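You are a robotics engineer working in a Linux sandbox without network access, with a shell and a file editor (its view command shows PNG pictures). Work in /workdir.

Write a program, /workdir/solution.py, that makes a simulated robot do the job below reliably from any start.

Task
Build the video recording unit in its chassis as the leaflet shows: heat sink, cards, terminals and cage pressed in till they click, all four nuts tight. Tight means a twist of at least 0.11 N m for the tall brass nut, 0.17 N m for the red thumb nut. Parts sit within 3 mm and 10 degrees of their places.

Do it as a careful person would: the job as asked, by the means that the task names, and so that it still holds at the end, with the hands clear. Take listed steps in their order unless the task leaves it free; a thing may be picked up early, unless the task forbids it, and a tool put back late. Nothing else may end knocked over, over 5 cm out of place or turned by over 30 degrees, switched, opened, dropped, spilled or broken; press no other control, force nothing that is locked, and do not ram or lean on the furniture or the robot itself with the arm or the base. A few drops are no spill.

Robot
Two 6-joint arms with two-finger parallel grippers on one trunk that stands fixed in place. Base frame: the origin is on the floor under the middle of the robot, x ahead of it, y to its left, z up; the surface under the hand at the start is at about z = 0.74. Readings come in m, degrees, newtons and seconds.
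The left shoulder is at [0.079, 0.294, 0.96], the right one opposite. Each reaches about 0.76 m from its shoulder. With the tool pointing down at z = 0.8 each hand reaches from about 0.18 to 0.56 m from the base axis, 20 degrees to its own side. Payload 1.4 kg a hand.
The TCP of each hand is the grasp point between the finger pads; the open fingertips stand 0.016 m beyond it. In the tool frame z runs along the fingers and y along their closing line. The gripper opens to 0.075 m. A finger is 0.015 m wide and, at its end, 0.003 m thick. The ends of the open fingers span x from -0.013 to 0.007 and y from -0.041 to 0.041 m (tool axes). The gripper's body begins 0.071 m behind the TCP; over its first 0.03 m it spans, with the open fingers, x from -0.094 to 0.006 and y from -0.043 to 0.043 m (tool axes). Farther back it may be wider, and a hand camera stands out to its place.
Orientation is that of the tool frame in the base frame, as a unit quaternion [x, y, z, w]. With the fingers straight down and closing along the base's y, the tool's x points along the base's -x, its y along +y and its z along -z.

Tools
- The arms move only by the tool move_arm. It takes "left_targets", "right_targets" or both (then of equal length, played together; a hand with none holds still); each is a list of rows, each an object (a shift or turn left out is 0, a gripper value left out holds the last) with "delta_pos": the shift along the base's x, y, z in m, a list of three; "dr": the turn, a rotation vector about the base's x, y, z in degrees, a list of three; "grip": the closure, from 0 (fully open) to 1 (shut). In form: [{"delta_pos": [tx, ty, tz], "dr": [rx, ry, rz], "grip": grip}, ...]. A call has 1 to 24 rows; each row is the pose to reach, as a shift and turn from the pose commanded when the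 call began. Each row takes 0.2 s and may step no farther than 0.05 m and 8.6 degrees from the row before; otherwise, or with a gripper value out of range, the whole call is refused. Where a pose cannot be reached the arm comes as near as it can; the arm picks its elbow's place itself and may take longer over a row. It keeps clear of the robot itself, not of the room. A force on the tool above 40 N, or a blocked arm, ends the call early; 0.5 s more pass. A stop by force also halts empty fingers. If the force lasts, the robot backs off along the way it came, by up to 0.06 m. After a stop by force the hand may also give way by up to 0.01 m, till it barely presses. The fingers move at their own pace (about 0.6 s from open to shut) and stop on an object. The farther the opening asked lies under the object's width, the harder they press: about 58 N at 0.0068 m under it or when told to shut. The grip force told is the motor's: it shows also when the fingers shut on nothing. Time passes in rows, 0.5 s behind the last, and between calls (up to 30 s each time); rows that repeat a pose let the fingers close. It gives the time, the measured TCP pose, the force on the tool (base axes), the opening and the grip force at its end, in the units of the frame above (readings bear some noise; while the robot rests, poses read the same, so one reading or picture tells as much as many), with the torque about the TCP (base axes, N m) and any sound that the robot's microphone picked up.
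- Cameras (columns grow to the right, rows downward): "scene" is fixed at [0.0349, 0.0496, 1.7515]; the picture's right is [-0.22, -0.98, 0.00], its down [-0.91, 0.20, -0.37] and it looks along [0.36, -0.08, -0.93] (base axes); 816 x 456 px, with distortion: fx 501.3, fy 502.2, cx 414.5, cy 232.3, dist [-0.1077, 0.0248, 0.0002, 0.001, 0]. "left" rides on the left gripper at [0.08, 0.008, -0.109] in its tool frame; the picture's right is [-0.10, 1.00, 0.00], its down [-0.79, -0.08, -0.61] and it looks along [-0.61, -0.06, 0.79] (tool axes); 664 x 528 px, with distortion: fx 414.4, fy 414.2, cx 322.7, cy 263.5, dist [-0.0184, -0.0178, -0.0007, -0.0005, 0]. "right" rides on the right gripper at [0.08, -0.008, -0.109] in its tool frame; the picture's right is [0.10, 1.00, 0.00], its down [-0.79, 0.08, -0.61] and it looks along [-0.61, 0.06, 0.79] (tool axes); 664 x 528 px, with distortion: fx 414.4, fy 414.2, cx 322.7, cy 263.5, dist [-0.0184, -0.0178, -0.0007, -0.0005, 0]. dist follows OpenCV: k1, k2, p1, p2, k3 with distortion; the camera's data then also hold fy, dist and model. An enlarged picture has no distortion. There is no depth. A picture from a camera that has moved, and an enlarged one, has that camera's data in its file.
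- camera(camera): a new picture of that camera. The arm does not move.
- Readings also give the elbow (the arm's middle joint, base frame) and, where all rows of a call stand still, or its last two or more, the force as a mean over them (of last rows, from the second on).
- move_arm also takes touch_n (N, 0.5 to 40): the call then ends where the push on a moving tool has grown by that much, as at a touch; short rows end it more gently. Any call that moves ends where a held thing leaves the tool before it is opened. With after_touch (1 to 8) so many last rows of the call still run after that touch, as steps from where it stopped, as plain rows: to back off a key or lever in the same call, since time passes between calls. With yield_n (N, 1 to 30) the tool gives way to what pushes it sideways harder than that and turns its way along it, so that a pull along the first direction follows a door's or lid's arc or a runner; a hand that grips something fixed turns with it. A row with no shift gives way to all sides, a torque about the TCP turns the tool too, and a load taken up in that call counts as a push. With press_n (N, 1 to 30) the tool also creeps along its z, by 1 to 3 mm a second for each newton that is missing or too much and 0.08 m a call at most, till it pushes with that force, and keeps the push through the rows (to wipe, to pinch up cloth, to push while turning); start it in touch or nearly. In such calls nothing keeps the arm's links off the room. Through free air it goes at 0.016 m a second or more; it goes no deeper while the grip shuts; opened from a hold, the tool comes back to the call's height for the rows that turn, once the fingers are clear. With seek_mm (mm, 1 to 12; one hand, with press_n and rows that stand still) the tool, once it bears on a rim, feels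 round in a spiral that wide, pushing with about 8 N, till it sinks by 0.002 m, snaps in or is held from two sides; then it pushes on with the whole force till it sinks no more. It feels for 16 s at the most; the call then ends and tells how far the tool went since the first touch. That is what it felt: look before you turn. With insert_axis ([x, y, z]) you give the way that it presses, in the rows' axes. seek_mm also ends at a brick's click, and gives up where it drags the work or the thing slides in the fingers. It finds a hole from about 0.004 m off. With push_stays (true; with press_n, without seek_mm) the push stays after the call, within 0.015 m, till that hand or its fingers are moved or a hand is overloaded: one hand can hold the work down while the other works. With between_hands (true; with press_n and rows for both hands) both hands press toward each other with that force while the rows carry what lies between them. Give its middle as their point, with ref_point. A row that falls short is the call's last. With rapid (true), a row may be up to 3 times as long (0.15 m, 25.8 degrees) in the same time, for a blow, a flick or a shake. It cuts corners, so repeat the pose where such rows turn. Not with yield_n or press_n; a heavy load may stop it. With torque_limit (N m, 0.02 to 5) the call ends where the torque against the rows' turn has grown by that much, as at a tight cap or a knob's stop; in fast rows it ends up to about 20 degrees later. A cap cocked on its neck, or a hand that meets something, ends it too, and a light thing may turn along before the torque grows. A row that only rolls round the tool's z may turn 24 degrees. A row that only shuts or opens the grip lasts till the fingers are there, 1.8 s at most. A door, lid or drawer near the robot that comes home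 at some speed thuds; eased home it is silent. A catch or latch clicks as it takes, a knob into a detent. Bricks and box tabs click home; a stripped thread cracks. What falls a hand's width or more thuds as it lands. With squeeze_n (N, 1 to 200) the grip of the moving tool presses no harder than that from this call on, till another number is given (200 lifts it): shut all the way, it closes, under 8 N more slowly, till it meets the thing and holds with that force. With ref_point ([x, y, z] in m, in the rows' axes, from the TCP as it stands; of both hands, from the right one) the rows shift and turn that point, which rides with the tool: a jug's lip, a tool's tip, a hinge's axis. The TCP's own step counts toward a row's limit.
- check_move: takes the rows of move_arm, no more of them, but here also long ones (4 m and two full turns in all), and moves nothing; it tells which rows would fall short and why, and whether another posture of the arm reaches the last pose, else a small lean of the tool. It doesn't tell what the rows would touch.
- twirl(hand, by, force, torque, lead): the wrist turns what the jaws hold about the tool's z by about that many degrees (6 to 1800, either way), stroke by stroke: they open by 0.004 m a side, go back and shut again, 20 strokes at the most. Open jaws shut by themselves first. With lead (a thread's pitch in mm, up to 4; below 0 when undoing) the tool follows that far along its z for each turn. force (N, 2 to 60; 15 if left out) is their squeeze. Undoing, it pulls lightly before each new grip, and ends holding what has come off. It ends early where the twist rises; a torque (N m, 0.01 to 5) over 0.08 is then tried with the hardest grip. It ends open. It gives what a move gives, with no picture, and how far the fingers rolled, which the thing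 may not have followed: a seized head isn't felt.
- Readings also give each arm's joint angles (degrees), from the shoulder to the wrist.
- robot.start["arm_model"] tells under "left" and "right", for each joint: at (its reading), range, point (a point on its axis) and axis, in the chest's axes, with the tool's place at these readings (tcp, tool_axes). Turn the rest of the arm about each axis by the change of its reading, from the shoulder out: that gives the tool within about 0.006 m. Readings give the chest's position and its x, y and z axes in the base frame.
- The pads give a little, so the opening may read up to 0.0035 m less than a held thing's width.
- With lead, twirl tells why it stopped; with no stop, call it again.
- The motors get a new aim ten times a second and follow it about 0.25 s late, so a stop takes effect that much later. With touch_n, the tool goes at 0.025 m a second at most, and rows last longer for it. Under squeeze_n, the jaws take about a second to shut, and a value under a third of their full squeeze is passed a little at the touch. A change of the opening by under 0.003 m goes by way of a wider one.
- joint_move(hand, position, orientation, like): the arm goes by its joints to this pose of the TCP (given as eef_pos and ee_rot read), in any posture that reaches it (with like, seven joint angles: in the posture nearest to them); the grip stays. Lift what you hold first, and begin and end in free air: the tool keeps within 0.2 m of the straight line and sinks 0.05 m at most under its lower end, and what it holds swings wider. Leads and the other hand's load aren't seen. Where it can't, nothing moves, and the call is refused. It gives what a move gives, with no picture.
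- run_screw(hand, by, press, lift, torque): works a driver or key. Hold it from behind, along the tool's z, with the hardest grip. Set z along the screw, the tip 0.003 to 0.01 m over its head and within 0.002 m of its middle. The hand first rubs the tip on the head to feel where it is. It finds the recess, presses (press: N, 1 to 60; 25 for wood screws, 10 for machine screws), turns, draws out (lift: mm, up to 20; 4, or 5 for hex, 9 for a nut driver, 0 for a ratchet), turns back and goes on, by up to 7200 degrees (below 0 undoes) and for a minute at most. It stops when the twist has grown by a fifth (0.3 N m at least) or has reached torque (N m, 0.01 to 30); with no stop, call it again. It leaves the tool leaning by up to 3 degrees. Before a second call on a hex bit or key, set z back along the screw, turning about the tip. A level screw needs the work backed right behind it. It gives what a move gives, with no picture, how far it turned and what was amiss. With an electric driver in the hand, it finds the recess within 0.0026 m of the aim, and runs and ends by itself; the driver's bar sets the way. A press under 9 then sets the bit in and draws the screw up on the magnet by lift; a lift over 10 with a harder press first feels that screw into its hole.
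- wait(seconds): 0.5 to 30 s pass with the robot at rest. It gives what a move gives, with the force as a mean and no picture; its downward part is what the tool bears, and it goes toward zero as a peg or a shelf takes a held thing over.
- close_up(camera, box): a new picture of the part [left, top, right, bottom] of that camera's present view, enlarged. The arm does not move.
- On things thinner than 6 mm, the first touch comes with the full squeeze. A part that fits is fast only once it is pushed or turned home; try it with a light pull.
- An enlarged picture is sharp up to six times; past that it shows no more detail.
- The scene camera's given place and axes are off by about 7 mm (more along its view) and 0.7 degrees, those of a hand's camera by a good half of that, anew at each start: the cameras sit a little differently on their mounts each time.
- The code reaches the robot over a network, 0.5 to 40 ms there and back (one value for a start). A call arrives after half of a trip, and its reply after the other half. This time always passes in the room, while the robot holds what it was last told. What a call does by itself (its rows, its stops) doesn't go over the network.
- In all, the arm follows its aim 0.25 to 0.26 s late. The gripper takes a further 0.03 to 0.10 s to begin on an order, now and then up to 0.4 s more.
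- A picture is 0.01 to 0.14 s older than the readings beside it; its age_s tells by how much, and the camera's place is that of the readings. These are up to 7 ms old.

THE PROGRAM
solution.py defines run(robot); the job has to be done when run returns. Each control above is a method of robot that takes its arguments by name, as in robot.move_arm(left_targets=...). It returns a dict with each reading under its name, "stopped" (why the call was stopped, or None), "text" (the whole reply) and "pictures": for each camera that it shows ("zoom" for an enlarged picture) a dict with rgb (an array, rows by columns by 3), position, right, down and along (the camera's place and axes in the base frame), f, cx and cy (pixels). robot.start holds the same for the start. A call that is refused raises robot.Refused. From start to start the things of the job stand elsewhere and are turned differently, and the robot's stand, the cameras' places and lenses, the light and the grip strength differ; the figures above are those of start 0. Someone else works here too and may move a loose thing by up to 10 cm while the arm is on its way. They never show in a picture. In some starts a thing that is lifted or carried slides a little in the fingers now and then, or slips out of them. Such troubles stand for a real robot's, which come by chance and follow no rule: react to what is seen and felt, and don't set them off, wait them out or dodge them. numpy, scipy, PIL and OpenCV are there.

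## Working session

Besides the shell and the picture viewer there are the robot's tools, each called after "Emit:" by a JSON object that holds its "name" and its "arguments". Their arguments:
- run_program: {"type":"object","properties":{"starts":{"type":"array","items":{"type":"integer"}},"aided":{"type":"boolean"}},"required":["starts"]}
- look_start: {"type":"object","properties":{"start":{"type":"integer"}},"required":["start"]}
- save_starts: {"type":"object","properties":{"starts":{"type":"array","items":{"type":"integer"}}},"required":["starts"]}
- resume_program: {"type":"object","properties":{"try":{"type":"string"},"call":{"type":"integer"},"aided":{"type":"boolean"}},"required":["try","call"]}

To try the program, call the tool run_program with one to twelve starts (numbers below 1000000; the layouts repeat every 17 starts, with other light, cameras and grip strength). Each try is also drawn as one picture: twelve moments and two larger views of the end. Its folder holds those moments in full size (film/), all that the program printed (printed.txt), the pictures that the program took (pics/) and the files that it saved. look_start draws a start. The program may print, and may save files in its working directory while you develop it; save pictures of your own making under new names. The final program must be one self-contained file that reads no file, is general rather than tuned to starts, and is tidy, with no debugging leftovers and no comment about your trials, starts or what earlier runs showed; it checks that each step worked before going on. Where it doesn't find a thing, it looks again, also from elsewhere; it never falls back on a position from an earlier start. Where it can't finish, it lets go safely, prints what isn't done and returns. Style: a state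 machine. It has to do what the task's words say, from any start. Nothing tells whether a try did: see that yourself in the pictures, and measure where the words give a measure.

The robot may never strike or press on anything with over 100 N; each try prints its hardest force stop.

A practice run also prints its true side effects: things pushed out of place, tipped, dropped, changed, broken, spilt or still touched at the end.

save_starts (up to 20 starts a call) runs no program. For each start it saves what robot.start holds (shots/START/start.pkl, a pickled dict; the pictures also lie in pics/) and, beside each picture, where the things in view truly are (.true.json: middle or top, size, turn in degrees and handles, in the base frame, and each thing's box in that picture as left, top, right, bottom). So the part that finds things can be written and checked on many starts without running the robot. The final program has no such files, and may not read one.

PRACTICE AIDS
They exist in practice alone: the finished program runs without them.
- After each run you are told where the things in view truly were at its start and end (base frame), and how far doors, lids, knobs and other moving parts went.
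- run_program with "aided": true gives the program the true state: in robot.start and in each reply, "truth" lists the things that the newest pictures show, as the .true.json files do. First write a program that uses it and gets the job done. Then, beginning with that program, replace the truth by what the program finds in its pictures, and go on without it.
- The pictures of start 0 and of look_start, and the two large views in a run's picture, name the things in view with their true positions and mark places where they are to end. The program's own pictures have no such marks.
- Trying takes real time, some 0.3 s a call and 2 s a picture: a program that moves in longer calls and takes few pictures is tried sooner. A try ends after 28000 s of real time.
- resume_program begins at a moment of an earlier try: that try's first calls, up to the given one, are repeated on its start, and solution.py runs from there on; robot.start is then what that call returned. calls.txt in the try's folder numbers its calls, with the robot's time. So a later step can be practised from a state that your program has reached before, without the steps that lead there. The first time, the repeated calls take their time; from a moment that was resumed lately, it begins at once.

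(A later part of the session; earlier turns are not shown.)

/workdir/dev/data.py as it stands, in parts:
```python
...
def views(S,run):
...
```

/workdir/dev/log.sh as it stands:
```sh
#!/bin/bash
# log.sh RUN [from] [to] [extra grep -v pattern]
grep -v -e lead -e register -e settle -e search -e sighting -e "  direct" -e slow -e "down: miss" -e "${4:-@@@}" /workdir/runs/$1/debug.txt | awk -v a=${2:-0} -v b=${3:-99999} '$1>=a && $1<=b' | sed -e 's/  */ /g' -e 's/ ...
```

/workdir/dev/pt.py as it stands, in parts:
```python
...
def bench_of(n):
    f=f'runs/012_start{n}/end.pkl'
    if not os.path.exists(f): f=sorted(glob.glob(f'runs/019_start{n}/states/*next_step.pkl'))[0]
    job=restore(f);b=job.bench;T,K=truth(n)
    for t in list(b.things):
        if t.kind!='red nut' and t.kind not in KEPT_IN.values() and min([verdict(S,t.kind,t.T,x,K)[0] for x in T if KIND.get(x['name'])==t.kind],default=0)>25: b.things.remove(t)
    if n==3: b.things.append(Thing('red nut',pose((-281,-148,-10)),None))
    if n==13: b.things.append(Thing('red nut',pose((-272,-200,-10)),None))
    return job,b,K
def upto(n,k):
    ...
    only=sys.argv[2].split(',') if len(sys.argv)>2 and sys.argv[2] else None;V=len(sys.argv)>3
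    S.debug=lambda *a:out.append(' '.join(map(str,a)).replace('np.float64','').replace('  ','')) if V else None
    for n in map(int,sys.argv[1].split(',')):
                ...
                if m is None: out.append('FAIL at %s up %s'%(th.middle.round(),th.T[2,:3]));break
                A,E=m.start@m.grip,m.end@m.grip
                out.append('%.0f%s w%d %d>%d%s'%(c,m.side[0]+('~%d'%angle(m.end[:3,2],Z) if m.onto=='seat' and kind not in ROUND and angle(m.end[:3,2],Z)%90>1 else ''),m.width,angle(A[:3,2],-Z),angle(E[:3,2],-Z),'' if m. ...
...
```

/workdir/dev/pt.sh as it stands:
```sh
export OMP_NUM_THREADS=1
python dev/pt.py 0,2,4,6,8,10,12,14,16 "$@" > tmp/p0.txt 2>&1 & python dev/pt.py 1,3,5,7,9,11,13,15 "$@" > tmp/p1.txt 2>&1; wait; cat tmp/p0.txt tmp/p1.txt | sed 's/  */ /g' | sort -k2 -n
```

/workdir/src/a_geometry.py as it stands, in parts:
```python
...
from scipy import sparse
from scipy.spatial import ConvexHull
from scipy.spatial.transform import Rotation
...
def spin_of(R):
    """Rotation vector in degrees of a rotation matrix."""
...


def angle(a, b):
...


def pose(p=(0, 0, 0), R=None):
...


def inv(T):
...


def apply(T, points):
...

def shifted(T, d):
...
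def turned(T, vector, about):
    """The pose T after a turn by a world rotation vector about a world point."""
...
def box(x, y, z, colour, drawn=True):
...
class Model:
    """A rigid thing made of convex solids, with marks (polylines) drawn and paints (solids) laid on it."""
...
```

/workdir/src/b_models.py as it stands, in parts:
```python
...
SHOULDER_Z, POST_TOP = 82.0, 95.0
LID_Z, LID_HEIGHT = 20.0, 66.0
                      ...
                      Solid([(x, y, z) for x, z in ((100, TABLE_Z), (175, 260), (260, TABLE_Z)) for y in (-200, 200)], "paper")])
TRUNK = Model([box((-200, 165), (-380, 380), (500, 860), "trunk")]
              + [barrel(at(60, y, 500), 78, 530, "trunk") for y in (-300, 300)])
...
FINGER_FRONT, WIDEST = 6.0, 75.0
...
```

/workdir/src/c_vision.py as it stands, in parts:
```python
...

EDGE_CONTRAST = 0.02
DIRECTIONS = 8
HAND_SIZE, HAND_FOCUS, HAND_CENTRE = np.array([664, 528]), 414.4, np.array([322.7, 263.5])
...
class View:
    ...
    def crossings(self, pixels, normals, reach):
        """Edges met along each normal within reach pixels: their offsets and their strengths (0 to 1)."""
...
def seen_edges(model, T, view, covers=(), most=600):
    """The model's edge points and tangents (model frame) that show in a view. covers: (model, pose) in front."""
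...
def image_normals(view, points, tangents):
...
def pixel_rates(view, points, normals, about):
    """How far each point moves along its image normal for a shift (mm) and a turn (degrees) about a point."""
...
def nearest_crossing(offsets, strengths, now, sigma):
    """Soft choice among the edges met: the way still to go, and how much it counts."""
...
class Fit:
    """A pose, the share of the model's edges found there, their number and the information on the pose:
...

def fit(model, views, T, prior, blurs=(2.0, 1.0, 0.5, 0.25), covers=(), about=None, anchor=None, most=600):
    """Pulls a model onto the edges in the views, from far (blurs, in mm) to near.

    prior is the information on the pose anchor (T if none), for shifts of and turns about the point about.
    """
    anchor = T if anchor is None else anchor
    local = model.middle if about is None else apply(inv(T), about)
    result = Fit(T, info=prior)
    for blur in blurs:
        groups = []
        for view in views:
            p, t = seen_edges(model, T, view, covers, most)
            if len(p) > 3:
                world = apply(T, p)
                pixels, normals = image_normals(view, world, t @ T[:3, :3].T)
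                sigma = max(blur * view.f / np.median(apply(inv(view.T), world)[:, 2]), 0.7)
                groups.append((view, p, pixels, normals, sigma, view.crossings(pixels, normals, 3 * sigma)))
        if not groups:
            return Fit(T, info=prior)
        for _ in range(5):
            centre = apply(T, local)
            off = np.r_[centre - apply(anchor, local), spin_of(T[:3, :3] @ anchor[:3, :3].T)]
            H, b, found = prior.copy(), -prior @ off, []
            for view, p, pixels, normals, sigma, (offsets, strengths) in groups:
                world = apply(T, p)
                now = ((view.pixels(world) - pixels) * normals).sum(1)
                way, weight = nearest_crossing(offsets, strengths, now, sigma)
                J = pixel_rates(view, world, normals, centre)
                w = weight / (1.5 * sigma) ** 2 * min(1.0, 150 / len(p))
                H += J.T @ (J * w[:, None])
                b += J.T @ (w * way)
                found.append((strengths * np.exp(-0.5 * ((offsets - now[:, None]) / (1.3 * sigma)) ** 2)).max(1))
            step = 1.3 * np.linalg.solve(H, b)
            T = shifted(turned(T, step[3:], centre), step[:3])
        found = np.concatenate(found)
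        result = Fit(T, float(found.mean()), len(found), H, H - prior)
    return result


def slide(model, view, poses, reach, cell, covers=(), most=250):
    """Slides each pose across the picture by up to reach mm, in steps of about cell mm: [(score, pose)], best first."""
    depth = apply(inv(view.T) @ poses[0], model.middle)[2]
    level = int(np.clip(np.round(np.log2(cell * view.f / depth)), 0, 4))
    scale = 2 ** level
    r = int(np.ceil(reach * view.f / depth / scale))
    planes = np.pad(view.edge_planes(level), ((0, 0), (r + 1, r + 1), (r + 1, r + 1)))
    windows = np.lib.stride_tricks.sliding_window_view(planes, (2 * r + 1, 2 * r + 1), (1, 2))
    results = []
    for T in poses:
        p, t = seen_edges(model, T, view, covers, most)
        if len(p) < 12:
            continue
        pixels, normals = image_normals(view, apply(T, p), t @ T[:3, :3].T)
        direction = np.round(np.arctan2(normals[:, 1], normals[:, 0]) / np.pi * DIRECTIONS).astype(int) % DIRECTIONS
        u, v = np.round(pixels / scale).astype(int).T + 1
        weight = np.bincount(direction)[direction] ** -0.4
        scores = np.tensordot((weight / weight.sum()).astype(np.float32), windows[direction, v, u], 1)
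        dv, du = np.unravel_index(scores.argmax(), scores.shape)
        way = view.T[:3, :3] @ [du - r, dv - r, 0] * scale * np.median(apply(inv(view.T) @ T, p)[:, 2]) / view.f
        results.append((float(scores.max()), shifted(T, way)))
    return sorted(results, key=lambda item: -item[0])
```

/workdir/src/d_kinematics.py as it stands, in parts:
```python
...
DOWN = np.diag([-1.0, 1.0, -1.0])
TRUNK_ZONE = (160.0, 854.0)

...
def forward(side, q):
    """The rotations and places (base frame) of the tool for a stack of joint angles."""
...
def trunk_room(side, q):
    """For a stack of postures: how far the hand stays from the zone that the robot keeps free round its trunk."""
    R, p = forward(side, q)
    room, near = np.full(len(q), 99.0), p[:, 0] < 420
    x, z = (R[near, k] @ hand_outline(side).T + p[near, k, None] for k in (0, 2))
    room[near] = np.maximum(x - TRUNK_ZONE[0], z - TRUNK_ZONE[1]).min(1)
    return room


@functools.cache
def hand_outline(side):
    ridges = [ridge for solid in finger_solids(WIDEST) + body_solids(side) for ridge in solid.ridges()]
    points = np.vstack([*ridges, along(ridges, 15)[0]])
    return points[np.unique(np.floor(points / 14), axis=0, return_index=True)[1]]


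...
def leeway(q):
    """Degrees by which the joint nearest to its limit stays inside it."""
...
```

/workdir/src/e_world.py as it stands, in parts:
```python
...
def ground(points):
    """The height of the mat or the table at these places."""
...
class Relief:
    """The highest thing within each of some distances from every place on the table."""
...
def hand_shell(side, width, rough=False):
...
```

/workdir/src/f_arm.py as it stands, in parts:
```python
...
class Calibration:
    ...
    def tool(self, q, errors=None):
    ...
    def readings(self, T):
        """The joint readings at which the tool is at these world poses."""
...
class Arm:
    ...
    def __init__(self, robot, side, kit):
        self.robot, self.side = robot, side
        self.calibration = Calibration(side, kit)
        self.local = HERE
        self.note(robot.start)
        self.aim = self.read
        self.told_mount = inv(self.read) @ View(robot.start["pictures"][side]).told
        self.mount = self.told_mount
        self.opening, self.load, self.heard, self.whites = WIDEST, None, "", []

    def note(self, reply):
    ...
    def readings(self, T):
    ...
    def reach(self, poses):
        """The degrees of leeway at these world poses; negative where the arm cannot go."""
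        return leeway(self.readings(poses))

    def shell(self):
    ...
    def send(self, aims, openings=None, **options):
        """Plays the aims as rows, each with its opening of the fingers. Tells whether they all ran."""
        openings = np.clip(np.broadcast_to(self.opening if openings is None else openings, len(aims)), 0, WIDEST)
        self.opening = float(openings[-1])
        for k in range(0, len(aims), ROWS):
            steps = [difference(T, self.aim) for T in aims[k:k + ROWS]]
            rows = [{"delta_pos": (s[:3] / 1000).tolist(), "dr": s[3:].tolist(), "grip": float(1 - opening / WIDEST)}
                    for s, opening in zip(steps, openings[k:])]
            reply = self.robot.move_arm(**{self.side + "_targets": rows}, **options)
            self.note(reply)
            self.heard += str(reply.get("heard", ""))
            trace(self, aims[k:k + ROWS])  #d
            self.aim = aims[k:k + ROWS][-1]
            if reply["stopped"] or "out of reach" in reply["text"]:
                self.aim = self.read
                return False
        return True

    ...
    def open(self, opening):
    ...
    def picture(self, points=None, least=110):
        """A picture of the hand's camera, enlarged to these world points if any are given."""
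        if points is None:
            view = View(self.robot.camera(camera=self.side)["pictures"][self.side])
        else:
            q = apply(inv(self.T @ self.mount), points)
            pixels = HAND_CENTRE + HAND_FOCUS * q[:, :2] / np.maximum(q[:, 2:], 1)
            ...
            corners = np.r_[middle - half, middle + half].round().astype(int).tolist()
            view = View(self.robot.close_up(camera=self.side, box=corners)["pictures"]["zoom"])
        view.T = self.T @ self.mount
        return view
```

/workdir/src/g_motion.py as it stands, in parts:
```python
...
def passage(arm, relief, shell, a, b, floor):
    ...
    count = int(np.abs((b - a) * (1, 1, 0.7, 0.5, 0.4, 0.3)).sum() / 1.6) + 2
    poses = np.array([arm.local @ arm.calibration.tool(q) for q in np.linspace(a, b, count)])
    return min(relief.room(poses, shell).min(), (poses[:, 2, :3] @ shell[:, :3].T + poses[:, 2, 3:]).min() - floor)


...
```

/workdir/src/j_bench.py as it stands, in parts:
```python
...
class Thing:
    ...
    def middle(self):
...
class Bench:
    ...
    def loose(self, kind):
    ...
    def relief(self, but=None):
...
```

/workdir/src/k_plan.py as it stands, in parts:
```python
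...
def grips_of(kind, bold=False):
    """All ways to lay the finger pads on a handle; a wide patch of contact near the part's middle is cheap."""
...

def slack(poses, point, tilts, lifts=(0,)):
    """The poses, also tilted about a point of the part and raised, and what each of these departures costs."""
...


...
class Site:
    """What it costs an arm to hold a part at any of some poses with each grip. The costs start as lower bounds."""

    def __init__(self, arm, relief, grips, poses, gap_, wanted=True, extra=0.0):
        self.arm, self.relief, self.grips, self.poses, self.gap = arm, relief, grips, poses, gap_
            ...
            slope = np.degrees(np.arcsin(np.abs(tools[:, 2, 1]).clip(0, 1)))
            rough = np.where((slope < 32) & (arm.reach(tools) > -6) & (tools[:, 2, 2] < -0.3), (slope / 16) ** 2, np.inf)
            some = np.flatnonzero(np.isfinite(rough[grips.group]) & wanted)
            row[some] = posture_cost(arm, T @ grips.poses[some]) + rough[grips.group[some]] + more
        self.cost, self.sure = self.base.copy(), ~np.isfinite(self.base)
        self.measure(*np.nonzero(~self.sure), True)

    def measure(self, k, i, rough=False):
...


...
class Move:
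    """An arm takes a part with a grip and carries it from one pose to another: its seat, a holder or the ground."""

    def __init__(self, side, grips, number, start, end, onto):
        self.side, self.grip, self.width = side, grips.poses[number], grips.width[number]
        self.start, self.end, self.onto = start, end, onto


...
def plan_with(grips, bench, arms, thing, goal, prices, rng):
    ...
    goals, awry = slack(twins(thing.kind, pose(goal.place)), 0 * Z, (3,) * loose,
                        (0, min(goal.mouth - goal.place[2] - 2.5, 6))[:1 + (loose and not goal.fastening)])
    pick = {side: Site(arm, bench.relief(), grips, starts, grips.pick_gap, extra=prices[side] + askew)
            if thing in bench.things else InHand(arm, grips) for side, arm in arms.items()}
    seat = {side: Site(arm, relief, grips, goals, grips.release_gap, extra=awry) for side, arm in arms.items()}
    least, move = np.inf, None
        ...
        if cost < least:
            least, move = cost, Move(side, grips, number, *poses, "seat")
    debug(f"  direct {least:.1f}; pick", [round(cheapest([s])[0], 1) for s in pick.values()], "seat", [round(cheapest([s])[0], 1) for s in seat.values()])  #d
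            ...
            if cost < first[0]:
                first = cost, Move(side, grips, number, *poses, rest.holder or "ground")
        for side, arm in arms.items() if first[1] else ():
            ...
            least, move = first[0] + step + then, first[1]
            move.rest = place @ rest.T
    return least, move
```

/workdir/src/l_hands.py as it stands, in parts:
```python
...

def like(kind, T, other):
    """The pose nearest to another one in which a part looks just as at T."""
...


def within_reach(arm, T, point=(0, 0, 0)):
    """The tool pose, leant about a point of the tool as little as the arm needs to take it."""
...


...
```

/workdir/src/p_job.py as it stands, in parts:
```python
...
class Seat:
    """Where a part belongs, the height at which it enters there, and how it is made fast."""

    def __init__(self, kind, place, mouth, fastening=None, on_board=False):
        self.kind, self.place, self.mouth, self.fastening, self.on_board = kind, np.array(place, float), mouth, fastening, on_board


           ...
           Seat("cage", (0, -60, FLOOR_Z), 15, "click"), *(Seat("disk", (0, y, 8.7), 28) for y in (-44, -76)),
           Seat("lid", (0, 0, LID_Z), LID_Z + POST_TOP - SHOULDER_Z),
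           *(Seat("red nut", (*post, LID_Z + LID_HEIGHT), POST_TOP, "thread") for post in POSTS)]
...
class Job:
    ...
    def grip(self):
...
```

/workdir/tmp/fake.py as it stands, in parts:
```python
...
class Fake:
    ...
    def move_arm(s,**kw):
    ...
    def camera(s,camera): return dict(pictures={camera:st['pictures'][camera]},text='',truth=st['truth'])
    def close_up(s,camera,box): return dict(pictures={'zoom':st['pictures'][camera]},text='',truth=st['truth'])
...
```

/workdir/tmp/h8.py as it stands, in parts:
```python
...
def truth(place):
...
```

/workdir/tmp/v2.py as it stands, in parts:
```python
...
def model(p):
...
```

```bash
cd /workdir && W=170 bash dev/log.sh 022_start6 0 99999 | tail -28; W=170 bash dev/log.sh 019_start11 0 99999 push | tail -50; cat dev/off.py dev/dbg.py | cut -c1-220
```

```text
 163 298.6 18 1353.75 twist 0.14 off [-0.1 -0.9 -2.1 0.1 -0.1 -0.1] F [-6.4 1.7 0.7] w 15.3 sq 12.1 (14.0, [0.763, 0.785])
 166 305.9 19 1425.0 twist 0.03 off [-0.3 -0.4 -1. -0. -0. 0.3] F [-2.2 0.8 1.5] w 15.1 sq 13.7 (-58.0, [0.763, 0.785])
 169 312.3 20 1496.25 twist 0.05 off [-0.2 -1. -1.4 -0.3 -0. -0.2] F [-5.1 1.5 0.7] w 15.2 sq 11.1 (-127.0, [0.763, 0.785])
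 172 318.8 21 1567.5 twist 0.05 off [-0.3 -0.7 -0.6 0.1 0.1 0.4] F [-1.9 0.5 1.8] w 15.4 sq 11.3 (162.0, [0.763, 0.785])
 175 325.1 22 1638.75 twist 0.08 off [-0.4 -0.3 -1. -0.1 -0.2 0.2] F [-1.3 -0.2 0.2] w 15.4 sq 13.2 (91.0, [0.763, 0.785])
 178 331.8 23 1710.0 twist 0.07 off [-0.2 -0.8 -1.5 0. 0.2 -0.1] F [-3.8 0.7 1.8] w 15.4 sq 13.2 (21.0, [0.762, 0.784])
 181 338.3 24 1781.25 twist 0.05 off [-0.4 -1.4 -0.9 -0.2 -0.1 0.2] F [-6.6 3. 1.7] w 15.5 sq 13.3 (-50.0, [0.762, 0.784])
 184 346.4 25 1852.5 twist 0.05 off [-0.5 -0.1 -2.6 0.2 -0.2 0.3] F [-2.6 0.9 0.] w 15.1 sq 9.6 (-120.0, [0.762, 0.784])
 187 352.9 26 1923.75 twist -0.04 off [-0.4 -1.5 -0.6 -0.1 -0.1 -0.1] F [3.3 -1.8 0.7] w 15.5 sq 11.0 (170.0, [0.762, 0.784])
 190 360.0 27 1995.0 twist 0.06 off [-0.4 -0.4 -1.4 0.1 -0.2 0.1] F [-2.4 0.7 1.4] w 15.6 sq 10.6 (99.0, [0.762, 0.784])
 193 366.7 28 2066.25 twist 0.03 off [-0.5 -0.4 -1.8 0.2 -0. 0.3] F [-2.5 0.4 0.8] w 15.5 sq 9.5 (29.0, [0.762, 0.784])
 196 373.1 29 2137.5 twist 0.04 off [-0.4 -0.9 -0.7 -0.2 -0.2 0.1] F [-1.5 1.1 1.9] w 15.5 sq 10.6 (-41.0, [0.762, 0.784])
 199 380.1 30 2208.75 twist 0.03 off [-0.1 -1. -0.6 -0.3 0.1 0.1] F [-2.1 1.2 1.5] w 15.2 sq 9.8 (-99.0, [0.762, 0.784])
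 202 386.9 31 2280.0 twist 0.04 off [-0.9 0.7 -2.5 0.4 0.3 0.3] F [-2.1 0.4 1.2] w 15.5 sq 7.4 (-100.0, [0.762, 0.784])
 205 393.4 32 2351.25 twist 0.06 off [-0.3 -0.8 -0.7 -0. 0.1 0.2] F [-2.8 0.5 2.3] w 15.3 sq 12.6 (-108.0, [0.762, 0.784])
 208 400.1 33 2422.5 twist 0.06 off [-0.5 -1.2 -0.5 0. -0.2 0.3] F [-0.3 -0.4 1.1] w 15.5 sq 11.1 (-109.0, [0.762, 0.784])
 211 407.3 34 2493.75 twist 0.12 off [-0.6 0.3 -1. 0.1 -0. 0.1] F [-7.8 3.2 1.8] w 15.6 sq 7.3 (-109.0, [0.762, 0.784])
 214 414.6 35 2565.0 twist 0.09 off [0.4 -3.4 -2.4 -0.2 -0.2 0.2] F [-2.7 -0.3 1.1] w 15.1 sq 15.1 (-113.0, [0.762, 0.784])
 217 421.1 36 2636.25 twist 0.09 off [0.2 -2.5 -1.3 -0.2 -0.1 0.] F [-7.4 2.8 1.4] w 15.3 sq 11.3 (-113.0, [0.762, 0.784])
 220 428.5 37 2707.5 twist 0.08 off [-0.3 -0.4 -0.4 -0.3 0.4 0.6] F [-1.5 0.3 0.5] w 14.7 sq 18.8 (-116.0, [0.762, 0.784])
 223 435.1 38 2778.75 twist 0.10 off [-0.4 -0.8 -0.8 -0.1 0.3 0.1] F [-3.5 -0.1 1.3] w 14.7 sq 19.3 (-117.0, [0.762, 0.784])
 226 441.4 39 2850.0 twist 0.16 off [-0.6 -0.3 -0.8 -0.3 0.3 0.5] F [-4.4 0.9 2.5] w 14.8 sq 24.3 (-119.0, [0.762, 0.784])
 229 448.0 40 2921.25 twist 0.05 off [-0.1 -0.9 -0.4 -0.1 0.5 0.3] F [0.5 -1.1 2.] w 14.7 sq 30.3 (-120.0, [0.762, 0.784])
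 232 454.7 41 2992.5 twist 0.21 off [-1.3 -0.5 -0.6 0. 0.4 0.3] F [-8.4 3.7 2.9] w 14.9 sq 29.7 (-123.0, [0.762, 0.784])
 235 461.9 42 3063.75 twist 0.06 off [-0.3 -1.2 -0.8 -0.2 0.5 0.3] F [-2.1 0.8 0.6] w 14.8 sq 32.5 (-125.0, [0.762, 0.784])
 238 468.3 43 3135.0 twist 0.27 off [-1.4 1.4 -0.2 0.2 0.6 1.1] F [-7.3 2.2 2.7] w 14.4 sq 51.5 (-152.0, [0.762, 0.784])
 241 474.7 44 3206.25 twist 0.35 off [-0.7 -0.4 -1. 0.2 0.5 0.9] F [-7.7 2.7 1.8] w 14.6 sq 52.0 (-153.0, [0.762, 0.784])
 242 475.6 end done pics 38 cpu 10
 61 101.8 plan 1.0 right w4 lean 21>21 onto seat [-159. -72. 20.] > [0. -60. 5.]
 64 107.0 seen 0.73 c0.90 s0.96 moved [0.8 0.2]
 66 110.6 at grip: miss [0.8 0.7 1.] 0.3 force [0.5 -0.3 1.]
 67 112.5 closed: width 3.4 of 3.8 squeeze 31.9 miss [0.8 0.5 1.]
 71 116.8 held 0.70 n935 moved [-0.1 0. -0.1 0.1 -0.1 -0.]
 74 120.3 held 0.67 n933 moved [0.1 -0.1 -0.2 -0.3 -0.1 0.]
 75 123.2 lowered [-0.3 -1. 9.3]
 78 124.0 held 0.68 n942 moved [-0.1 -0. -0.2 0.2 1.5 -0.1]
 78 124.0 seen at [-2.3 0.3 9.1 -0.1 1.4 0.4]
 79 128.2 wiggle: off [0.5 -0.8 -8.7] turn [-0.1 0.2 0.1]
 81 128.2 held 0.63 n945 moved [0. 0. -0. 0.1 -0.1 0.2]
 81 128.2 seen at [0.6 -0.1 0.8 -0.1 0. -0.2]
 87 133.5 seated 0.67 n1374 off [0.2 -0.3 0.4 0. -0.2 -0.2]
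 87 133.5 == lid [0. 0. 17.]
 87 133.5 plan 4.6 right w26 lean 42>42 onto seat [8. -220. 41.] > [0. 0. 17.]
 90 139.1 seen 0.59 c0.85 s0.32 moved [7.2 3.]
 90 139.1 plan 4.3 right w26 lean 42>42 onto seat [9. -227. 41.] > [0. 0. 17.]
 93 142.4 seen 0.58 c0.85 s0.32 moved [1.6 0.6]
 95 146.1 at grip: miss [0.5 -0.3 -0.3] 0.1 force [0.2 -0.1 -0.5]
 96 147.3 closed: width 27.9 of 26.0 squeeze 27.0 miss [0.6 0.5 0.6]
 101 153.4 held 0.42 n734 moved [-0.6 -0.1 -0.9 1.2 0.6 0.1]
 105 157.2 held 0.42 n706 moved [0.3 0. -1.1 0.7 0.5 -0.9]
 106 160.2 lowered [4.8 6.3 17.8]
 109 161.0 held 0.43 n497 moved [-0.3 0.4 -0.1 0.2 3.3 -1.1]
 109 161.0 seen at [6.3 0.1 16.7 -1.9 -2.4 0.6]
 110 165.2 wiggle: off [11.5 3.9 1.3] turn [0.4 -2.5 0.1]
 112 165.2 held 0.45 n477 moved [0.1 0. -0.1 -0.1 0.5 0.2]
 112 165.2 seen at [11.1 2.9 18. -0.1 -2.3 0.]
 112 165.2 TROUBLE in lower: the lid does not go in
 117 170.2 held 0.44 n517 moved [1.6 -0.1 3.4 -1.9 0.1 1.7]
 121 174.1 held 0.45 n544 moved [-0.8 -0.1 0.9 0. -0.1 0.2]
 122 177.1 lowered [-2.5 5.4 14.8]
 125 177.8 held 0.46 n537 moved [-0.5 -0.1 0.5 -0.1 0.1 0.2]
 125 177.8 seen at [-2.3 5.3 14.3 1.6 0.2 0.2]
 126 181.8 wiggle: off [-1.6 -4.2 -12.4] turn [-0.9 0.2 0.1]
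 128 181.8 held 0.45 n539 moved [-0.2 0.1 0.3 0. -0.1 -0.2]
 128 181.8 seen at [-1.4 -3.7 1.9 -0.8 -0. 0.2]
 128 181.8 TROUBLE in lower: the lid does not go in
 132 185.8 held 0.48 n541 moved [-0. 0. 0.1 0. -0. 0.]
 136 189.9 held 0.46 n537 moved [-0.1 0. 0.1 0.1 0.1 -0.]
 137 192.6 lowered [0.4 5.8 15.3]
 140 193.5 held 0.46 n519 moved [0.1 -0.1 -0.1 -0.2 0.3 0.2]
 140 193.5 seen at [0.2 3.6 14. 1.3 0.3 -0.3]
 141 197.6 wiggle: off [-1. -4.1 -12.1] turn [-0.9 0.2 -0.]
 143 197.6 held 0.45 n514 moved [-0.2 -0. 0.3 0.1 0.1 -0.2]
 143 197.6 seen at [-0.7 -4. 1.8 -1. -0. 0.]
 143 197.6 TROUBLE in lower: the lid does not go in
 144 199.4 no plan
 144 199.4 GIVE UP lid
 144 199.4 end done pics 76 cpu 51
import sys,time,json,os; sys.path.insert(0,'/workdir/dev')
import runner
from runner import *
globals().update({k:v for k,v in S.__dict__.items() if not k.startswith('_') and k!='run'})
S.debug=lambda *a:print(*a);S.snap=S.trace=lambda *a:None
from data import KIND,verdict
def truth(n):
    seen={}
    for c in ['scene','left','right']:
        for t in json.load(open(f'/workdir/shots/{n%17}/pics/000_{c}.true.json'))['things']: seen[(t['name'],tuple(t['centre']))]=t
    T=list(seen.values());K=np.array(next(t for t in T if t['name']=='dust filter')['centre'])*1000+(195,-17.85,0);K[2]=750
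    return T,K
import numpy as np, cv2, pickle, glob, sys, types
from PIL import Image
np.empty(30_000_000,'u1')
np.set_printoptions(precision=2,suppress=True,linewidth=170)
def load(names=None):
    m=types.ModuleType('S'); sys.modules['S']=m
    for f in sorted(glob.glob('/workdir/src/*.py')):
        if names is None or f.split('/')[-1][0] in names: exec(compile(open(f).read(),f,'exec'),m.__dict__)
    return m
def draw(S,view,items,covers=(),gamma=0.7,scale=1):
    im=np.clip((view.rgb/255)**gamma*270,0,255).astype('u1')
    if scale!=1: im=cv2.resize(im,None,fx=scale,fy=scale,interpolation=cv2.INTER_CUBIC)
    cols=[(255,0,255),(0,255,255),(255,255,0),(255,0,0),(0,0,255),(255,128,0)]
    for k,(m,T) in enumerate(items):
        p,t=S.seen_edges(m,T,view,[c for c in covers if c[0] is not m],5000)
        if not len(p): continue
        for u in (view.pixels(S.apply(T,p))+.5)*scale-.5:
            cv2.circle(im,(int(u[0]*16),int(u[1]*16)),10,cols[k%6],-1,cv2.LINE_AA,4)
    return im
def sheet(ims,path,cols=2,w=None):
    if w: ims=[cv2.resize(i,(w,int(i.shape[0]*w/i.shape[1])),interpolation=cv2.INTER_AREA) for i in ims]
    h=max(i.shape[0] for i in ims);w=max(i.shape[1] for i in ims)
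    W=np.zeros((h*((len(ims)+cols-1)//cols),w*cols,3),'u1')
    for j,i in enumerate(ims): W[(j//cols)*h:(j//cols)*h+i.shape[0],(j%cols)*w:(j%cols)*w+i.shape[1]]=i
    Image.fromarray(W).save(path)
```

```bash
cd /workdir && echo '{"keep":0}' > dev/cfg.json && cp -r src tmp/src_bak1 && python - <<'EOF'
import re
def sub(f,a,b,n=1):
    s=open('src/'+f).read();assert s.count(a)>=1,(f,a);open('src/'+f,'w').write(s.replace(a,b) if n==0 else s.replace(a,b,n))
sub('d_kinematics.py','(160.0, 854.0)','(162.0, 852.0)')
sub('d_kinematics.py','''    R, p = forward(side, q)
    room, near = np.full(len(q), 99.0), p[:, 0] < 420
    x, z = (R[near, k] @ hand_outline(side).T + p[near, k, None] for k in (0, 2))
    room[near] = np.maximum(x - TRUNK_ZONE[0], z - TRUNK_ZONE[1]).min(1)
    return room
''','''    R, p = map(np.float32, forward(side, q))
    points, corners = hand_outline(side)
    room = (R[:, 0] @ corners.T).min(1) + p[:, 0] - TRUNK_ZONE[0]
    near = room < 20
    x, z = (R[near, k] @ points.T + p[near, k, None] for k in (0, 2))
    room[near] = np.maximum(x - TRUNK_ZONE[0], z - TRUNK_ZONE[1]).min(1)
    return room
''')
sub('d_kinematics.py','''def hand_outline(side):
''','''def hand_outline(side):
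    """Points along the ridges of the hand, and those of them that span its hull."""
''')
sub('d_kinematics.py','''    return points[np.unique(np.floor(points / 14), axis=0, return_index=True)[1]]
''','''    points = np.float32(points[np.unique(np.floor(points / 14), axis=0, return_index=True)[1]])
    return points, points[ConvexHull(points).vertices]
''')
sub('b_models.py','TRUNK = Model([box((-200, 165), (-380, 380), (500, 860), "trunk")]','TRUNK = Model([box((-200, 145), (-380, 380), (500, 841), "trunk")]')
sub('f_arm.py','''        """The degrees of leeway at these world poses; negative where the arm cannot go."""
        return leeway(self.readings(poses))
''','''        """The leeway that the joints and the trunk leave at these world poses; negative where the arm cannot go."""
        q = self.readings(poses)
        spare = leeway(q)
        some = spare > 0
        if some.any():
            spare[some] = np.minimum(spare[some], 2 * (trunk_room(self.side, q[some]) - self.wary) - 2.5)
        return spare
''')
sub('f_arm.py','''        self.opening, self.load, self.heard, self.whites = WIDEST, None, "", []
''','''        self.opening, self.load, self.heard, self.whites, self.wary = WIDEST, None, "", [], 0.0

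    def call(self, control, **arguments):
        reply = getattr(self.robot, control)(**arguments)
        self.heard += str(reply.get("heard") or "")
        return reply
''')
sub('f_arm.py','''            reply = self.robot.move_arm(**{self.side + "_targets": rows}, **options)
            self.note(reply)
            self.heard += str(reply.get("heard", ""))
''','''            reply = self.call("move_arm", **{self.side + "_targets": rows}, **options)
            self.note(reply)
            self.wary = min(self.wary + 3 * ("robot's body" in reply["text"]), 9)
''')
sub('f_arm.py','self.robot.camera(camera=self.side)','self.call("camera", camera=self.side)')
sub('f_arm.py','self.robot.close_up(camera=self.side, box=corners)','self.call("close_up", camera=self.side, box=corners)')
sub('g_motion.py','''    poses = np.array([arm.local @ arm.calibration.tool(q) for q in np.linspace(a, b, count)])
''','''    trunk = trunk_room(arm.side, np.linspace(a, b, count))
    if trunk.min() < min(arm.wary + 2, trunk[0] - 0.5, trunk[-1] - 0.5):
        return -np.inf
    poses = np.array([arm.local @ arm.calibration.tool(q) for q in np.linspace(a, b, count)])
''')
sub('k_plan.py','(arm.reach(tools) > -6)','(leeway(arm.readings(tools)) > -6)')
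# fit with a size nuisance
s=open('src/c_vision.py').read()
a=s.index('def fit(');b=s.index('def slide(')
s=s[:a]+'''def fit(model, views, T, prior, blurs=(2.0, 1.0, 0.5, 0.25), covers=(), about=None, anchor=None, most=600):
    """Pulls a model onto the edges in the views, from far (blurs, in mm) to near.

    prior is the information on the pose anchor (T if none), for shifts of and turns about the point about.
    Edges may show a little outside or inside their places, so in each view the model may seem farther or nearer.
    """
    anchor = T if anchor is None else anchor
    local = model.middle if about is None else apply(inv(T), about)
    result, farther = Fit(T, info=prior), np.zeros(len(views))
    for blur in blurs:
        groups = []
        for k, view in enumerate(views):
            p, t = seen_edges(model, T, view, covers, most)
            if len(p) > 3:
                ray = (apply(T, p.mean(0)) - view.T[:3, 3]) * EDGE_BIAS / max(np.linalg.norm(p.std(0)), 6)
                world = apply(T, p) + farther[k] * ray
                pixels, normals = image_normals(view, world, t @ T[:3, :3].T)
                sigma = max(blur * view.f / np.median(apply(inv(view.T), world)[:, 2]), 0.7)
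                groups.append((k, ray, p, pixels, normals, sigma, view.crossings(pixels, normals, 3 * sigma)))
        if not groups:
            return Fit(T, info=prior)
        for _ in range(5):
            centre, found = apply(T, local), []
            H = block_diag(prior, np.eye(len(views)))
            b = -H @ np.r_[centre - apply(anchor, local), spin_of(T[:3, :3] @ anchor[:3, :3].T), farther]
            for k, ray, p, pixels, normals, sigma, (offsets, strengths) in groups:
                world = apply(T, p) + farther[k] * ray
                now = ((views[k].pixels(world) - pixels) * normals).sum(1)
                way, weight = nearest_crossing(offsets, strengths, now, sigma)
                J = pixel_rates(views[k], world, normals, centre + farther[k] * ray)
                J = np.c_[J, np.outer(J[:, :3] @ ray, np.arange(len(views)) == k)]
                w = weight / (1.5 * sigma) ** 2 * min(1.0, 150 / len(p))
                H += J.T @ (J * w[:, None])
                b += J.T @ (w * way)
                found.append((strengths * np.exp(-0.5 * ((offsets - now[:, None]) / (1.3 * sigma)) ** 2)).max(1))
            step = 1.3 * np.linalg.solve(H, b)
            T, farther = shifted(turned(T, step[3:6], centre), step[:3]), farther + step[6:]
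        found, info = np.concatenate(found), H[:6, :6] - H[:6, 6:] @ np.linalg.solve(H[6:, 6:], H[6:, :6])
        result = Fit(T, float(found.mean()), len(found), info, info - prior)
    return result


'''+s[b:]
s=s.replace('EDGE_CONTRAST = 0.02\n','EDGE_CONTRAST, EDGE_BIAS = 0.02, 0.25\n')
open('src/c_vision.py','w').write(s)
sub('a_geometry.py','from scipy.spatial import ConvexHull','from scipy.linalg import block_diag\nfrom scipy.spatial import ConvexHull')
# planner
sub('k_plan.py','''    """An arm takes a part with a grip and carries it from one pose to another: its seat, a holder or the ground."""

    def __init__(self, side, grips, number, start, end, onto):
        self.side, self.grip, self.width = side, grips.poses[number], grips.width[number]
        self.start, self.end, self.onto = start, end, onto
''','''    """An arm takes a part at start, with the tool at pick, and holds it with the tool at grip (both in the part's
    frame). It carries the part to end: its seat, a holder or the ground. Let go there, the part comes to rest."""

    def __init__(self, side, grips, number, thing, start, end, onto, rest):
        self.side, self.grip, self.width = side, grips.poses[number], grips.width[number]
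        self.start, self.end, self.onto, self.rest = like(thing.kind, thing.T, start), end, onto, rest
        self.pick = inv(self.start) @ start @ self.grip
''')
sub('k_plan.py','Move(side, grips, number, *poses, "seat")','Move(side, grips, number, thing, *poses, "seat", pose(goal.place))')
sub('k_plan.py','Move(side, grips, number, *poses, rest.holder or "ground")','Move(side, grips, number, thing, *poses, rest.holder or "ground", place @ rest.T)')
sub('k_plan.py','            move.rest = place @ rest.T\n','')
sub('k_plan.py','''    """What it costs an arm to hold a part at any of some poses with each grip. The costs start as lower bounds."""

    def __init__(self, arm, relief, grips, poses, gap_, wanted=True, extra=0.0):''','''    """What it costs an arm to hold a part at any of some poses, and lift above them, with each grip.
    The costs start as lower bounds."""

    def __init__(self, arm, relief, grips, poses, gap_, wanted=True, extra=0.0, lift=0.0):''')
sub('k_plan.py','''rough[grips.group[some]] + more
''','''rough[grips.group[some]] + more
            if lift:
                row[some] += np.clip(1 - arm.reach(shifted(T, lift * Z) @ grips.poses[some]), 0, 12)
''')
sub('k_plan.py','grips.release_gap, extra=awry)','grips.release_gap, extra=awry, lift=goal.headroom)')
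sub('k_plan.py','min(goal.mouth - goal.place[2] - 2.5, 6)','min(goal.depth - 2.5, 6)')
s=open('src/l_hands.py').read();a=s.index('def like(');b=s.index('def within_reach');like=s[a:b];open('src/l_hands.py','w').write(s[:a]+s[b:])
sub('k_plan.py','def slack(',like+'def slack(')
sub('p_job.py','''    """Where a part belongs, the height at which it enters there, and how it is made fast."""

    def __init__(self, kind, place, mouth, fastening=None, on_board=False):
        self.kind, self.place, self.mouth, self.fastening, self.on_board = kind, np.array(place, float), mouth, fastening, on_board
''','''    """Where a part belongs and how it is made fast. It enters at the height of the mouth, which is depth above
    its place, and it has to come straight down through the headroom."""

    def __init__(self, kind, place, mouth, fastening=None, headroom=0):
        self.kind, self.place, self.fastening = kind, np.array(place, float), fastening
        self.depth = mouth - self.place[2]
        self.headroom = max(headroom, self.depth + 6)
''')
sub('p_job.py','LID_Z + POST_TOP - SHOULDER_Z),','LID_Z + POST_TOP - SHOULDER_Z, headroom=POST_TOP - LID_Z + 6),')
EOF
sed -i 's/A,E=m.start@m.grip,m.end@m.grip/A,E=m.start@m.pick,m.end@m.grip/' dev/pt.py
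sed -i 's/    job=restore(f);b=job.bench;T,K=truth(n)/    job=restore(f);b=job.bench;T,K=truth(n)\n    for a in job.arms.values(): a.wary=0/' dev/pt.py
time bash dev/pt.sh
```

```text
== 0 [0. 0.] 7term[17l~2 w24 30>30] 8term[9l w10 0>0 grou; 3l w24 32>32] 9fan[19r w40 11>14 grou; 10l w40 39>48 grou; 1l w40 11>11] 14lid[FAIL at [ -12. -222. 41.] up [ 0. -0. 1.]] 65s
== 1 [50. 50.] 3coin[15l w3 0>30] 5powe[25l w42 9>8 grou; 15l w42 41>48 powe; 2l w10 27>27] 7term[37r w10 66>21 grou; 20l~2 w24 36>36] 14lid[FAIL at [ 0. -219. 41.] up [-0. 0. 1.]] 81s
== 2 [ 50. -100.] 0boar[16l w18 47>48 grou; 5r w12 27>27] 2bras[18l w16 50>50] 4heat[10l w32 33>48] 5powe[34l w32 12>27 grou; 15l w42 32>57 powe; 3r w10 36>36] 6memo[15r~2 w4 36>32] 7term[27r w10 2>3 grou; 20r~2 w24 39>39] term? 14lid[FAIL at [ 8. -222. 41.] up [ 0. -0. 1.]] 63s
== 3 [-100. 100.] 2bras[31l w16 29>57 grou; 11l w16 30>59] 5powe[18l w42 12>14 grou; 6l w42 32>57] 34s
== 4 [ 0. -100.] 0boar[13l w12 6>14 grou; 7r w8 27>27] 7term[16r~2 w24 29>30] term? 14lid[20r w28 18>18 grou; 6r w28 29>29] 16red [11r w24 0>50] 60s
== 5 [ 0. -50.] 5powe[15l w42 8>8 grou; 6l w42 32>57] 7term[20r~2 w24 36>33] 43s
== 6 [-50. 0.] 5powe[27l w32 0>17 grou; 6l w42 32>57] 8term[30l w18 10>8 grou; 8l w24 32>57] 16red [FAIL at [-190. -349. 4.] up [-0.17 -0.73 -0.66]] 47s
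== 7 [50. 50.] 3coin[14l w3 0>30] 7term[33l w24 46>42 grou; 19l~2 w24 36>36] 8term[15l w24 11>11 grou; 8l w24 32>57] 14lid[FAIL at [ 7. -224. 41.] up [-0.01 0. 1. ]] 91s
== 8 [ 0. -50.] 7term[19r~2 w24 32>33] 46s
== 9 [0. 0.] 7term[18l~2 w24 33>33] 8term[10l w10 0>0 grou; 3l w24 36>36] 14lid[21r w28 48>48] 16red [12r w24 0>0 grou; 4l w24 44>45] 52s
== 10 [-50. 50.] 5powe[15l w42 8>8 grou; 6l w42 32>57] 8term[27l w18 26>24 grou; 9l w24 32>57] 15red [10r w24 8>8 grou; 3l w24 26>26] 37s
== 11 [-50. 100.] 1bras[10l w16 50>50] 7term[33r w18 0>2 grou; 14l w24 32>50 grou; 1l w10 18>18] 8term[26l w24 20>18 grou; 8l w24 32>57] 40s
== 12 [-50. 0.] 7term[26l w10 35>51 grou; 13r w10 50>36 grou; 3l w10 30>30] 9fan[10l w40 42>45 grou; 1l w40 0>0] 39s
== 13 [-100. 50.] 5powe[26l w32 2>11 grou; 7l w42 32>57] 36s
== 14 [ 0. -50.] heat? 5powe[25l w42 31>29 grou; 9l w42 30>59] 7term[19r~2 w24 33>33] 15red [FAIL at [-269. -326. -2.] up [-0.42 -0.47 0.78]] 52s
== 15 [ 0. -100.] 0boar[14l w12 8>9 grou; 8r w8 32>32] heat? 7term[16r~2 w24 27>27] 40s
== 16 [ 0. -50.] 5powe[17l w42 8>8 grou; 6l w42 32>57] 7term[20r~2 w24 36>36] 8term[15r w24 8>8 grou; 6r w24 39>50] fan? 14lid[28r~2 w28 33>33] 16red [11r w24 0>0 grou; 4r w24 44>45] 48s
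real	7m38.805s
user	13m46.846s
sys	0m27.212s
```

```bash
cd /workdir && cat > tmp/l1.py <<'EOF'
import sys; sys.path.insert(0,'/workdir/dev')
from pt import *
for n in (0,1,2,7,9,4,16):
    job,b=upto(n,14);th=b.loose('lid')[0];g=grips_of('lid');rel=b.relief()
    print('==',n,th.middle.round(),th.T[2,:3],'yaw',np.degrees(np.arctan2(th.T[1,0],th.T[0,0])).round())
    for side,arm in job.arms.items():
        out=[]
        for tilt,yaw in ((0,0),(4,0),(8,0),(12,0),(16,0),(20,0),(0,8),(0,14),(8,8),(8,14)):
            best=(-99,0,0)
            for s in (1,-1):
                T=turned(turned(th.T,-tilt*Y,apply(th.T,(0,0,75))),s*yaw*Z,th.middle)
                tools=T@g.poses;r=arm.reach(tools);ok=np.flatnonzero((r>0)&(tools[:,2,2]<-0.34))
                if len(ok):
                    room=Relief([(x.model,T if x is th else x.T) for x in b.things]).room(tools[ok],hand_shell(side,34,True));k=np.argmax(np.minimum(r[ok],8)+np.where(room>0.2,0,-30))
                    best=max(best,(round(r[ok[k]]+(0 if room[k]>0.2 else -30),1),round(float(room[k]),1),round(angle(tools[ok[k]][:3,2],-Z))))
            out.append(f'{tilt}/{yaw}:'+('-' if best[0]==-99 else '%.0f,%.0f,%d'%best))
        print(' ',side,*out)
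EOF
OMP_NUM_THREADS=1 python tmp/l1.py
```

```text
== 0 [ -12. -222.   41.] [ 0. -0.  1.] yaw 171.0
  left 0/0:- 4/0:- 8/0:- 12/0:- 16/0:- 20/0:- 0/8:- 0/14:- 8/8:- 8/14:-24,-35,65
  right 0/0:19,2,63 4/0:13,1,4 8/0:22,1,8 12/0:31,0,12 16/0:38,0,16 20/0:46,0,20 0/8:20,2,63 0/14:23,2,63 8/8:24,2,8 8/14:26,1,8
== 1 [   0. -219.   41.] [-0.  0.  1.] yaw 179.0
  left 0/0:- 4/0:- 8/0:- 12/0:- 16/0:- 20/0:- 0/8:- 0/14:- 8/8:- 8/14:-
  right 0/0:- 4/0:- 8/0:6,1,46 12/0:12,1,64 16/0:8,0,16 20/0:22,0,20 0/8:10,2,63 0/14:22,1,63 8/8:20,1,63 8/14:23,1,63
== 2 [   8. -222.   41.] [ 0. -0.  1.] yaw 0.0
  left 0/0:- 4/0:- 8/0:- 12/0:- 16/0:- 20/0:- 0/8:- 0/14:- 8/8:- 8/14:-
  right 0/0:- 4/0:- 8/0:8,1,31 12/0:18,0,12 16/0:29,0,16 20/0:38,0,20 0/8:- 0/14:9,1,51 8/8:18,1,52 8/14:31,1,52
== 7 [   7. -224.   41.] [-0.01  0.    1.  ] yaw 1.0
  left 0/0:- 4/0:- 8/0:- 12/0:- 16/0:- 20/0:- 0/8:- 0/14:- 8/8:- 8/14:-
  right 0/0:- 4/0:- 8/0:2,0,45 12/0:11,1,12 16/0:14,2,16 20/0:14,0,20 0/8:6,1,63 0/14:8,0,39 8/8:9,1,12 8/14:8,0,40
== 9 [   7. -224.   41.] [0.01 0.   1.  ] yaw 0.0
  left 0/0:- 4/0:- 8/0:- 12/0:- 16/0:- 20/0:- 0/8:- 0/14:- 8/8:- 8/14:-29,-36,66
  right 0/0:8,1,9 4/0:15,2,4 8/0:20,1,8 12/0:20,2,12 16/0:20,2,16 20/0:20,0,20 0/8:8,2,0 0/14:8,2,9 8/8:23,2,8 8/14:21,1,8
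== 4 [   8. -225.   42.] [ 0.01 -0.    1.  ] yaw -0.0
  left 0/0:- 4/0:- 8/0:- 12/0:- 16/0:- 20/0:- 0/8:- 0/14:- 8/8:- 8/14:-
  right 0/0:8,2,30 4/0:15,2,4 8/0:24,2,8 12/0:32,0,12 16/0:32,0,16 20/0:32,0,20 0/8:14,2,51 0/14:28,2,51 8/8:24,1,8 8/14:20,1,8
== 16 [   6. -224.   47.] [ 0.01 -0.01  1.  ] yaw 0.0
  left 0/0:- 4/0:- 8/0:- 12/0:- 16/0:- 20/0:- 0/8:- 0/14:- 8/8:- 8/14:-
  right 0/0:2,0,6 4/0:11,2,5 8/0:20,2,9 12/0:24,2,13 16/0:24,0,17 20/0:24,0,21 0/8:8,1,18 0/14:9,1,54 8/8:18,1,9 8/14:16,1,9
```

```bash
cd /workdir && export OMP_NUM_THREADS=1 && (python dev/pt.py 0,9,1 14 v & python dev/pt.py 2,7,16 14 v; wait) | cut -c1-600
```

```text
== 2 [  50. -100.] term? 14lid[direct inf; pick [inf, inf] seat [inf, inf]; direct inf; pick [inf, (14.0)] seat [inf, (16.1)]; FAIL at [   8. -222.   41.] up [ 0. -0.  1.]] 5s
== 7 [50. 50.] 14lid[direct inf; pick [inf, inf] seat [(6.7), inf]; direct inf; pick [inf, (17.1)] seat [(6.6), (24.1)]; FAIL at [   7. -224.   41.] up [-0.01  0.    1.  ]] 0s
== 0 [0. 0.] 14lid[direct inf; pick [inf, (0.6)] seat [(3.5), (4.7)]; direct inf; pick [inf, (3.7)] seat [(3.4), (4.6)]; FAIL at [ -12. -222.   41.] up [ 0. -0.  1.]] 5s
== 16 [  0. -50.] fan? 14lid[direct inf; pick [inf, inf] seat [(6.0), (3.4)]; direct 21.0; pick [inf, (14.0)] seat [(5.9), (2.4)]; 28r~2 w28 33>33] 0s
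== 9 [0. 0.] 14lid[direct 21.1; pick [inf, (1.2)] seat [(4.7), (5.1)]; direct 15.6; pick [inf, (4.1)] seat [(4.6), (5.0)]; 21r w28 48>48] 1s
== 1 [50. 50.] 14lid[direct inf; pick [inf, inf] seat [(20.1), inf]; direct inf; pick [inf, (15.8)] seat [(8.1), inf]; FAIL at [   0. -219.   41.] up [-0.  0.  1.]] 0s
```

```bash
cd /workdir && cat > tmp/l2.py <<'EOF'
import sys; sys.path.insert(0,'/workdir/dev')
from pt import *
for n in range(17):
    T,K=truth(n);job,b,K=bench_of(n)
    o=[]
    for name in ('recorder lid','main board'):
        t=[t for t in T if t['name']==name];th=b.loose(KIND[name])
        o.append((name[-5:],(1000*np.array(t[0]['centre'])-K).round(),t[0].get('yaw'),th and np.degrees(np.arctan2(th[0].T[1,0],th[0].T[0,0])).round()) if t else None)
    print(n,(K-(560,-13,750)).round()[:2],*o)
print([t for t in truth(1)[0] if 'lid' in t['name']])
EOF
OMP_NUM_THREADS=1 python tmp/l2.py | sed 's/np.float64//g;s/array//g;s/  */ /g'
```

```text
0 [0. 0.] ('r lid', ([ -12., -226., 41.]), 81.0, (171.0)) ('board', ([-181., 357., -3.]), -88.0, (3.0))
1 [50. 50.] ('r lid', ([ 0., -218., 41.]), 89.0, (179.0)) ('board', ([ 32., 230., 15.]), -90.0, (0.0))
2 [ 50. -100.] ('r lid', ([ 8., -225., 41.]), -90.0, (0.0)) ('board', ([ 26., 223., 15.]), -22.0, (68.0))
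3 [-100. 100.] ('r lid', ([ 8., -225., 41.]), -90.0, (0.0)) ('board', ([ 32., 230., 15.]), -90.0, (-0.0))
4 [ 0. -100.] ('r lid', ([ 8., -225., 41.]), -90.0, (-0.0)) ('board', ([ 3., 192., 15.]), -180.0, (-90.0))
5 [ 0. -50.] ('r lid', ([ 8., -225., 41.]), -90.0, (-0.0)) ('board', ([ 6., 251., 15.]), -13.0, (77.0))
6 [-50. 0.] ('r lid', ([ 8., -225., 41.]), -90.0, (0.0)) ('board', ([ 32., 230., 15.]), -90.0, (0.0))
7 [50. 50.] ('r lid', ([ 8., -225., 41.]), -90.0, (1.0)) ('board', ([ 32., 230., 15.]), -90.0, (0.0))
8 [ 0. -50.] ('r lid', ([ 8., -225., 41.]), -90.0, (-1.0)) ('board', ([ 32., 230., 15.]), -90.0, (-0.0))
9 [0. 0.] ('r lid', ([ 8., -225., 41.]), -90.0, (0.0)) ('board', ([ 17., 240., 15.]), -70.0, (20.0))
10 [-50. 50.] ('r lid', ([ 8., -225., 41.]), -90.0, (-0.0)) ('board', ([ 32., 230., 15.]), -90.0, (0.0))
11 [-50. 100.] ('r lid', ([ 8., -225., 41.]), -90.0, (-0.0)) ('board', ([ 15., 181., 14.]), -146.0, (-56.0))
12 [-50. 0.] ('r lid', ([ 8., -225., 41.]), -90.0, (0.0)) ('board', ([ 24., 196., 15.]), -76.0, (14.0))
13 [-100. 50.] ('r lid', ([ 8., -225., 41.]), -90.0, (0.0)) ('board', ([-222., 198., 10.]), 57.0, (147.0))
14 [ 0. -50.] ('r lid', ([ 8., -225., 41.]), -90.0, (-0.0)) ('board', ([ 32., 230., 15.]), -90.0, (0.0))
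15 [ 0. -100.] ('r lid', ([ 8., -225., 41.]), -90.0, (0.0)) ('board', ([ 19., 227., 15.]), 167.0, (-104.0))
16 [ 0. -50.] ('r lid', ([ 8., -225., 41.]), -90.0, (0.0)) ('board', ([ 32., 230., 15.]), -90.0, (0.0))
[{'name': 'recorder lid', 'centre': [0.61, -0.181, 0.791], 'size': [0.197, 0.137, 0.083], 'yaw': 89.0, 'tilt': 0, 'foot_top_z': [0.75, 0.833], 'box': [191, 341, 300, 427]}]
```

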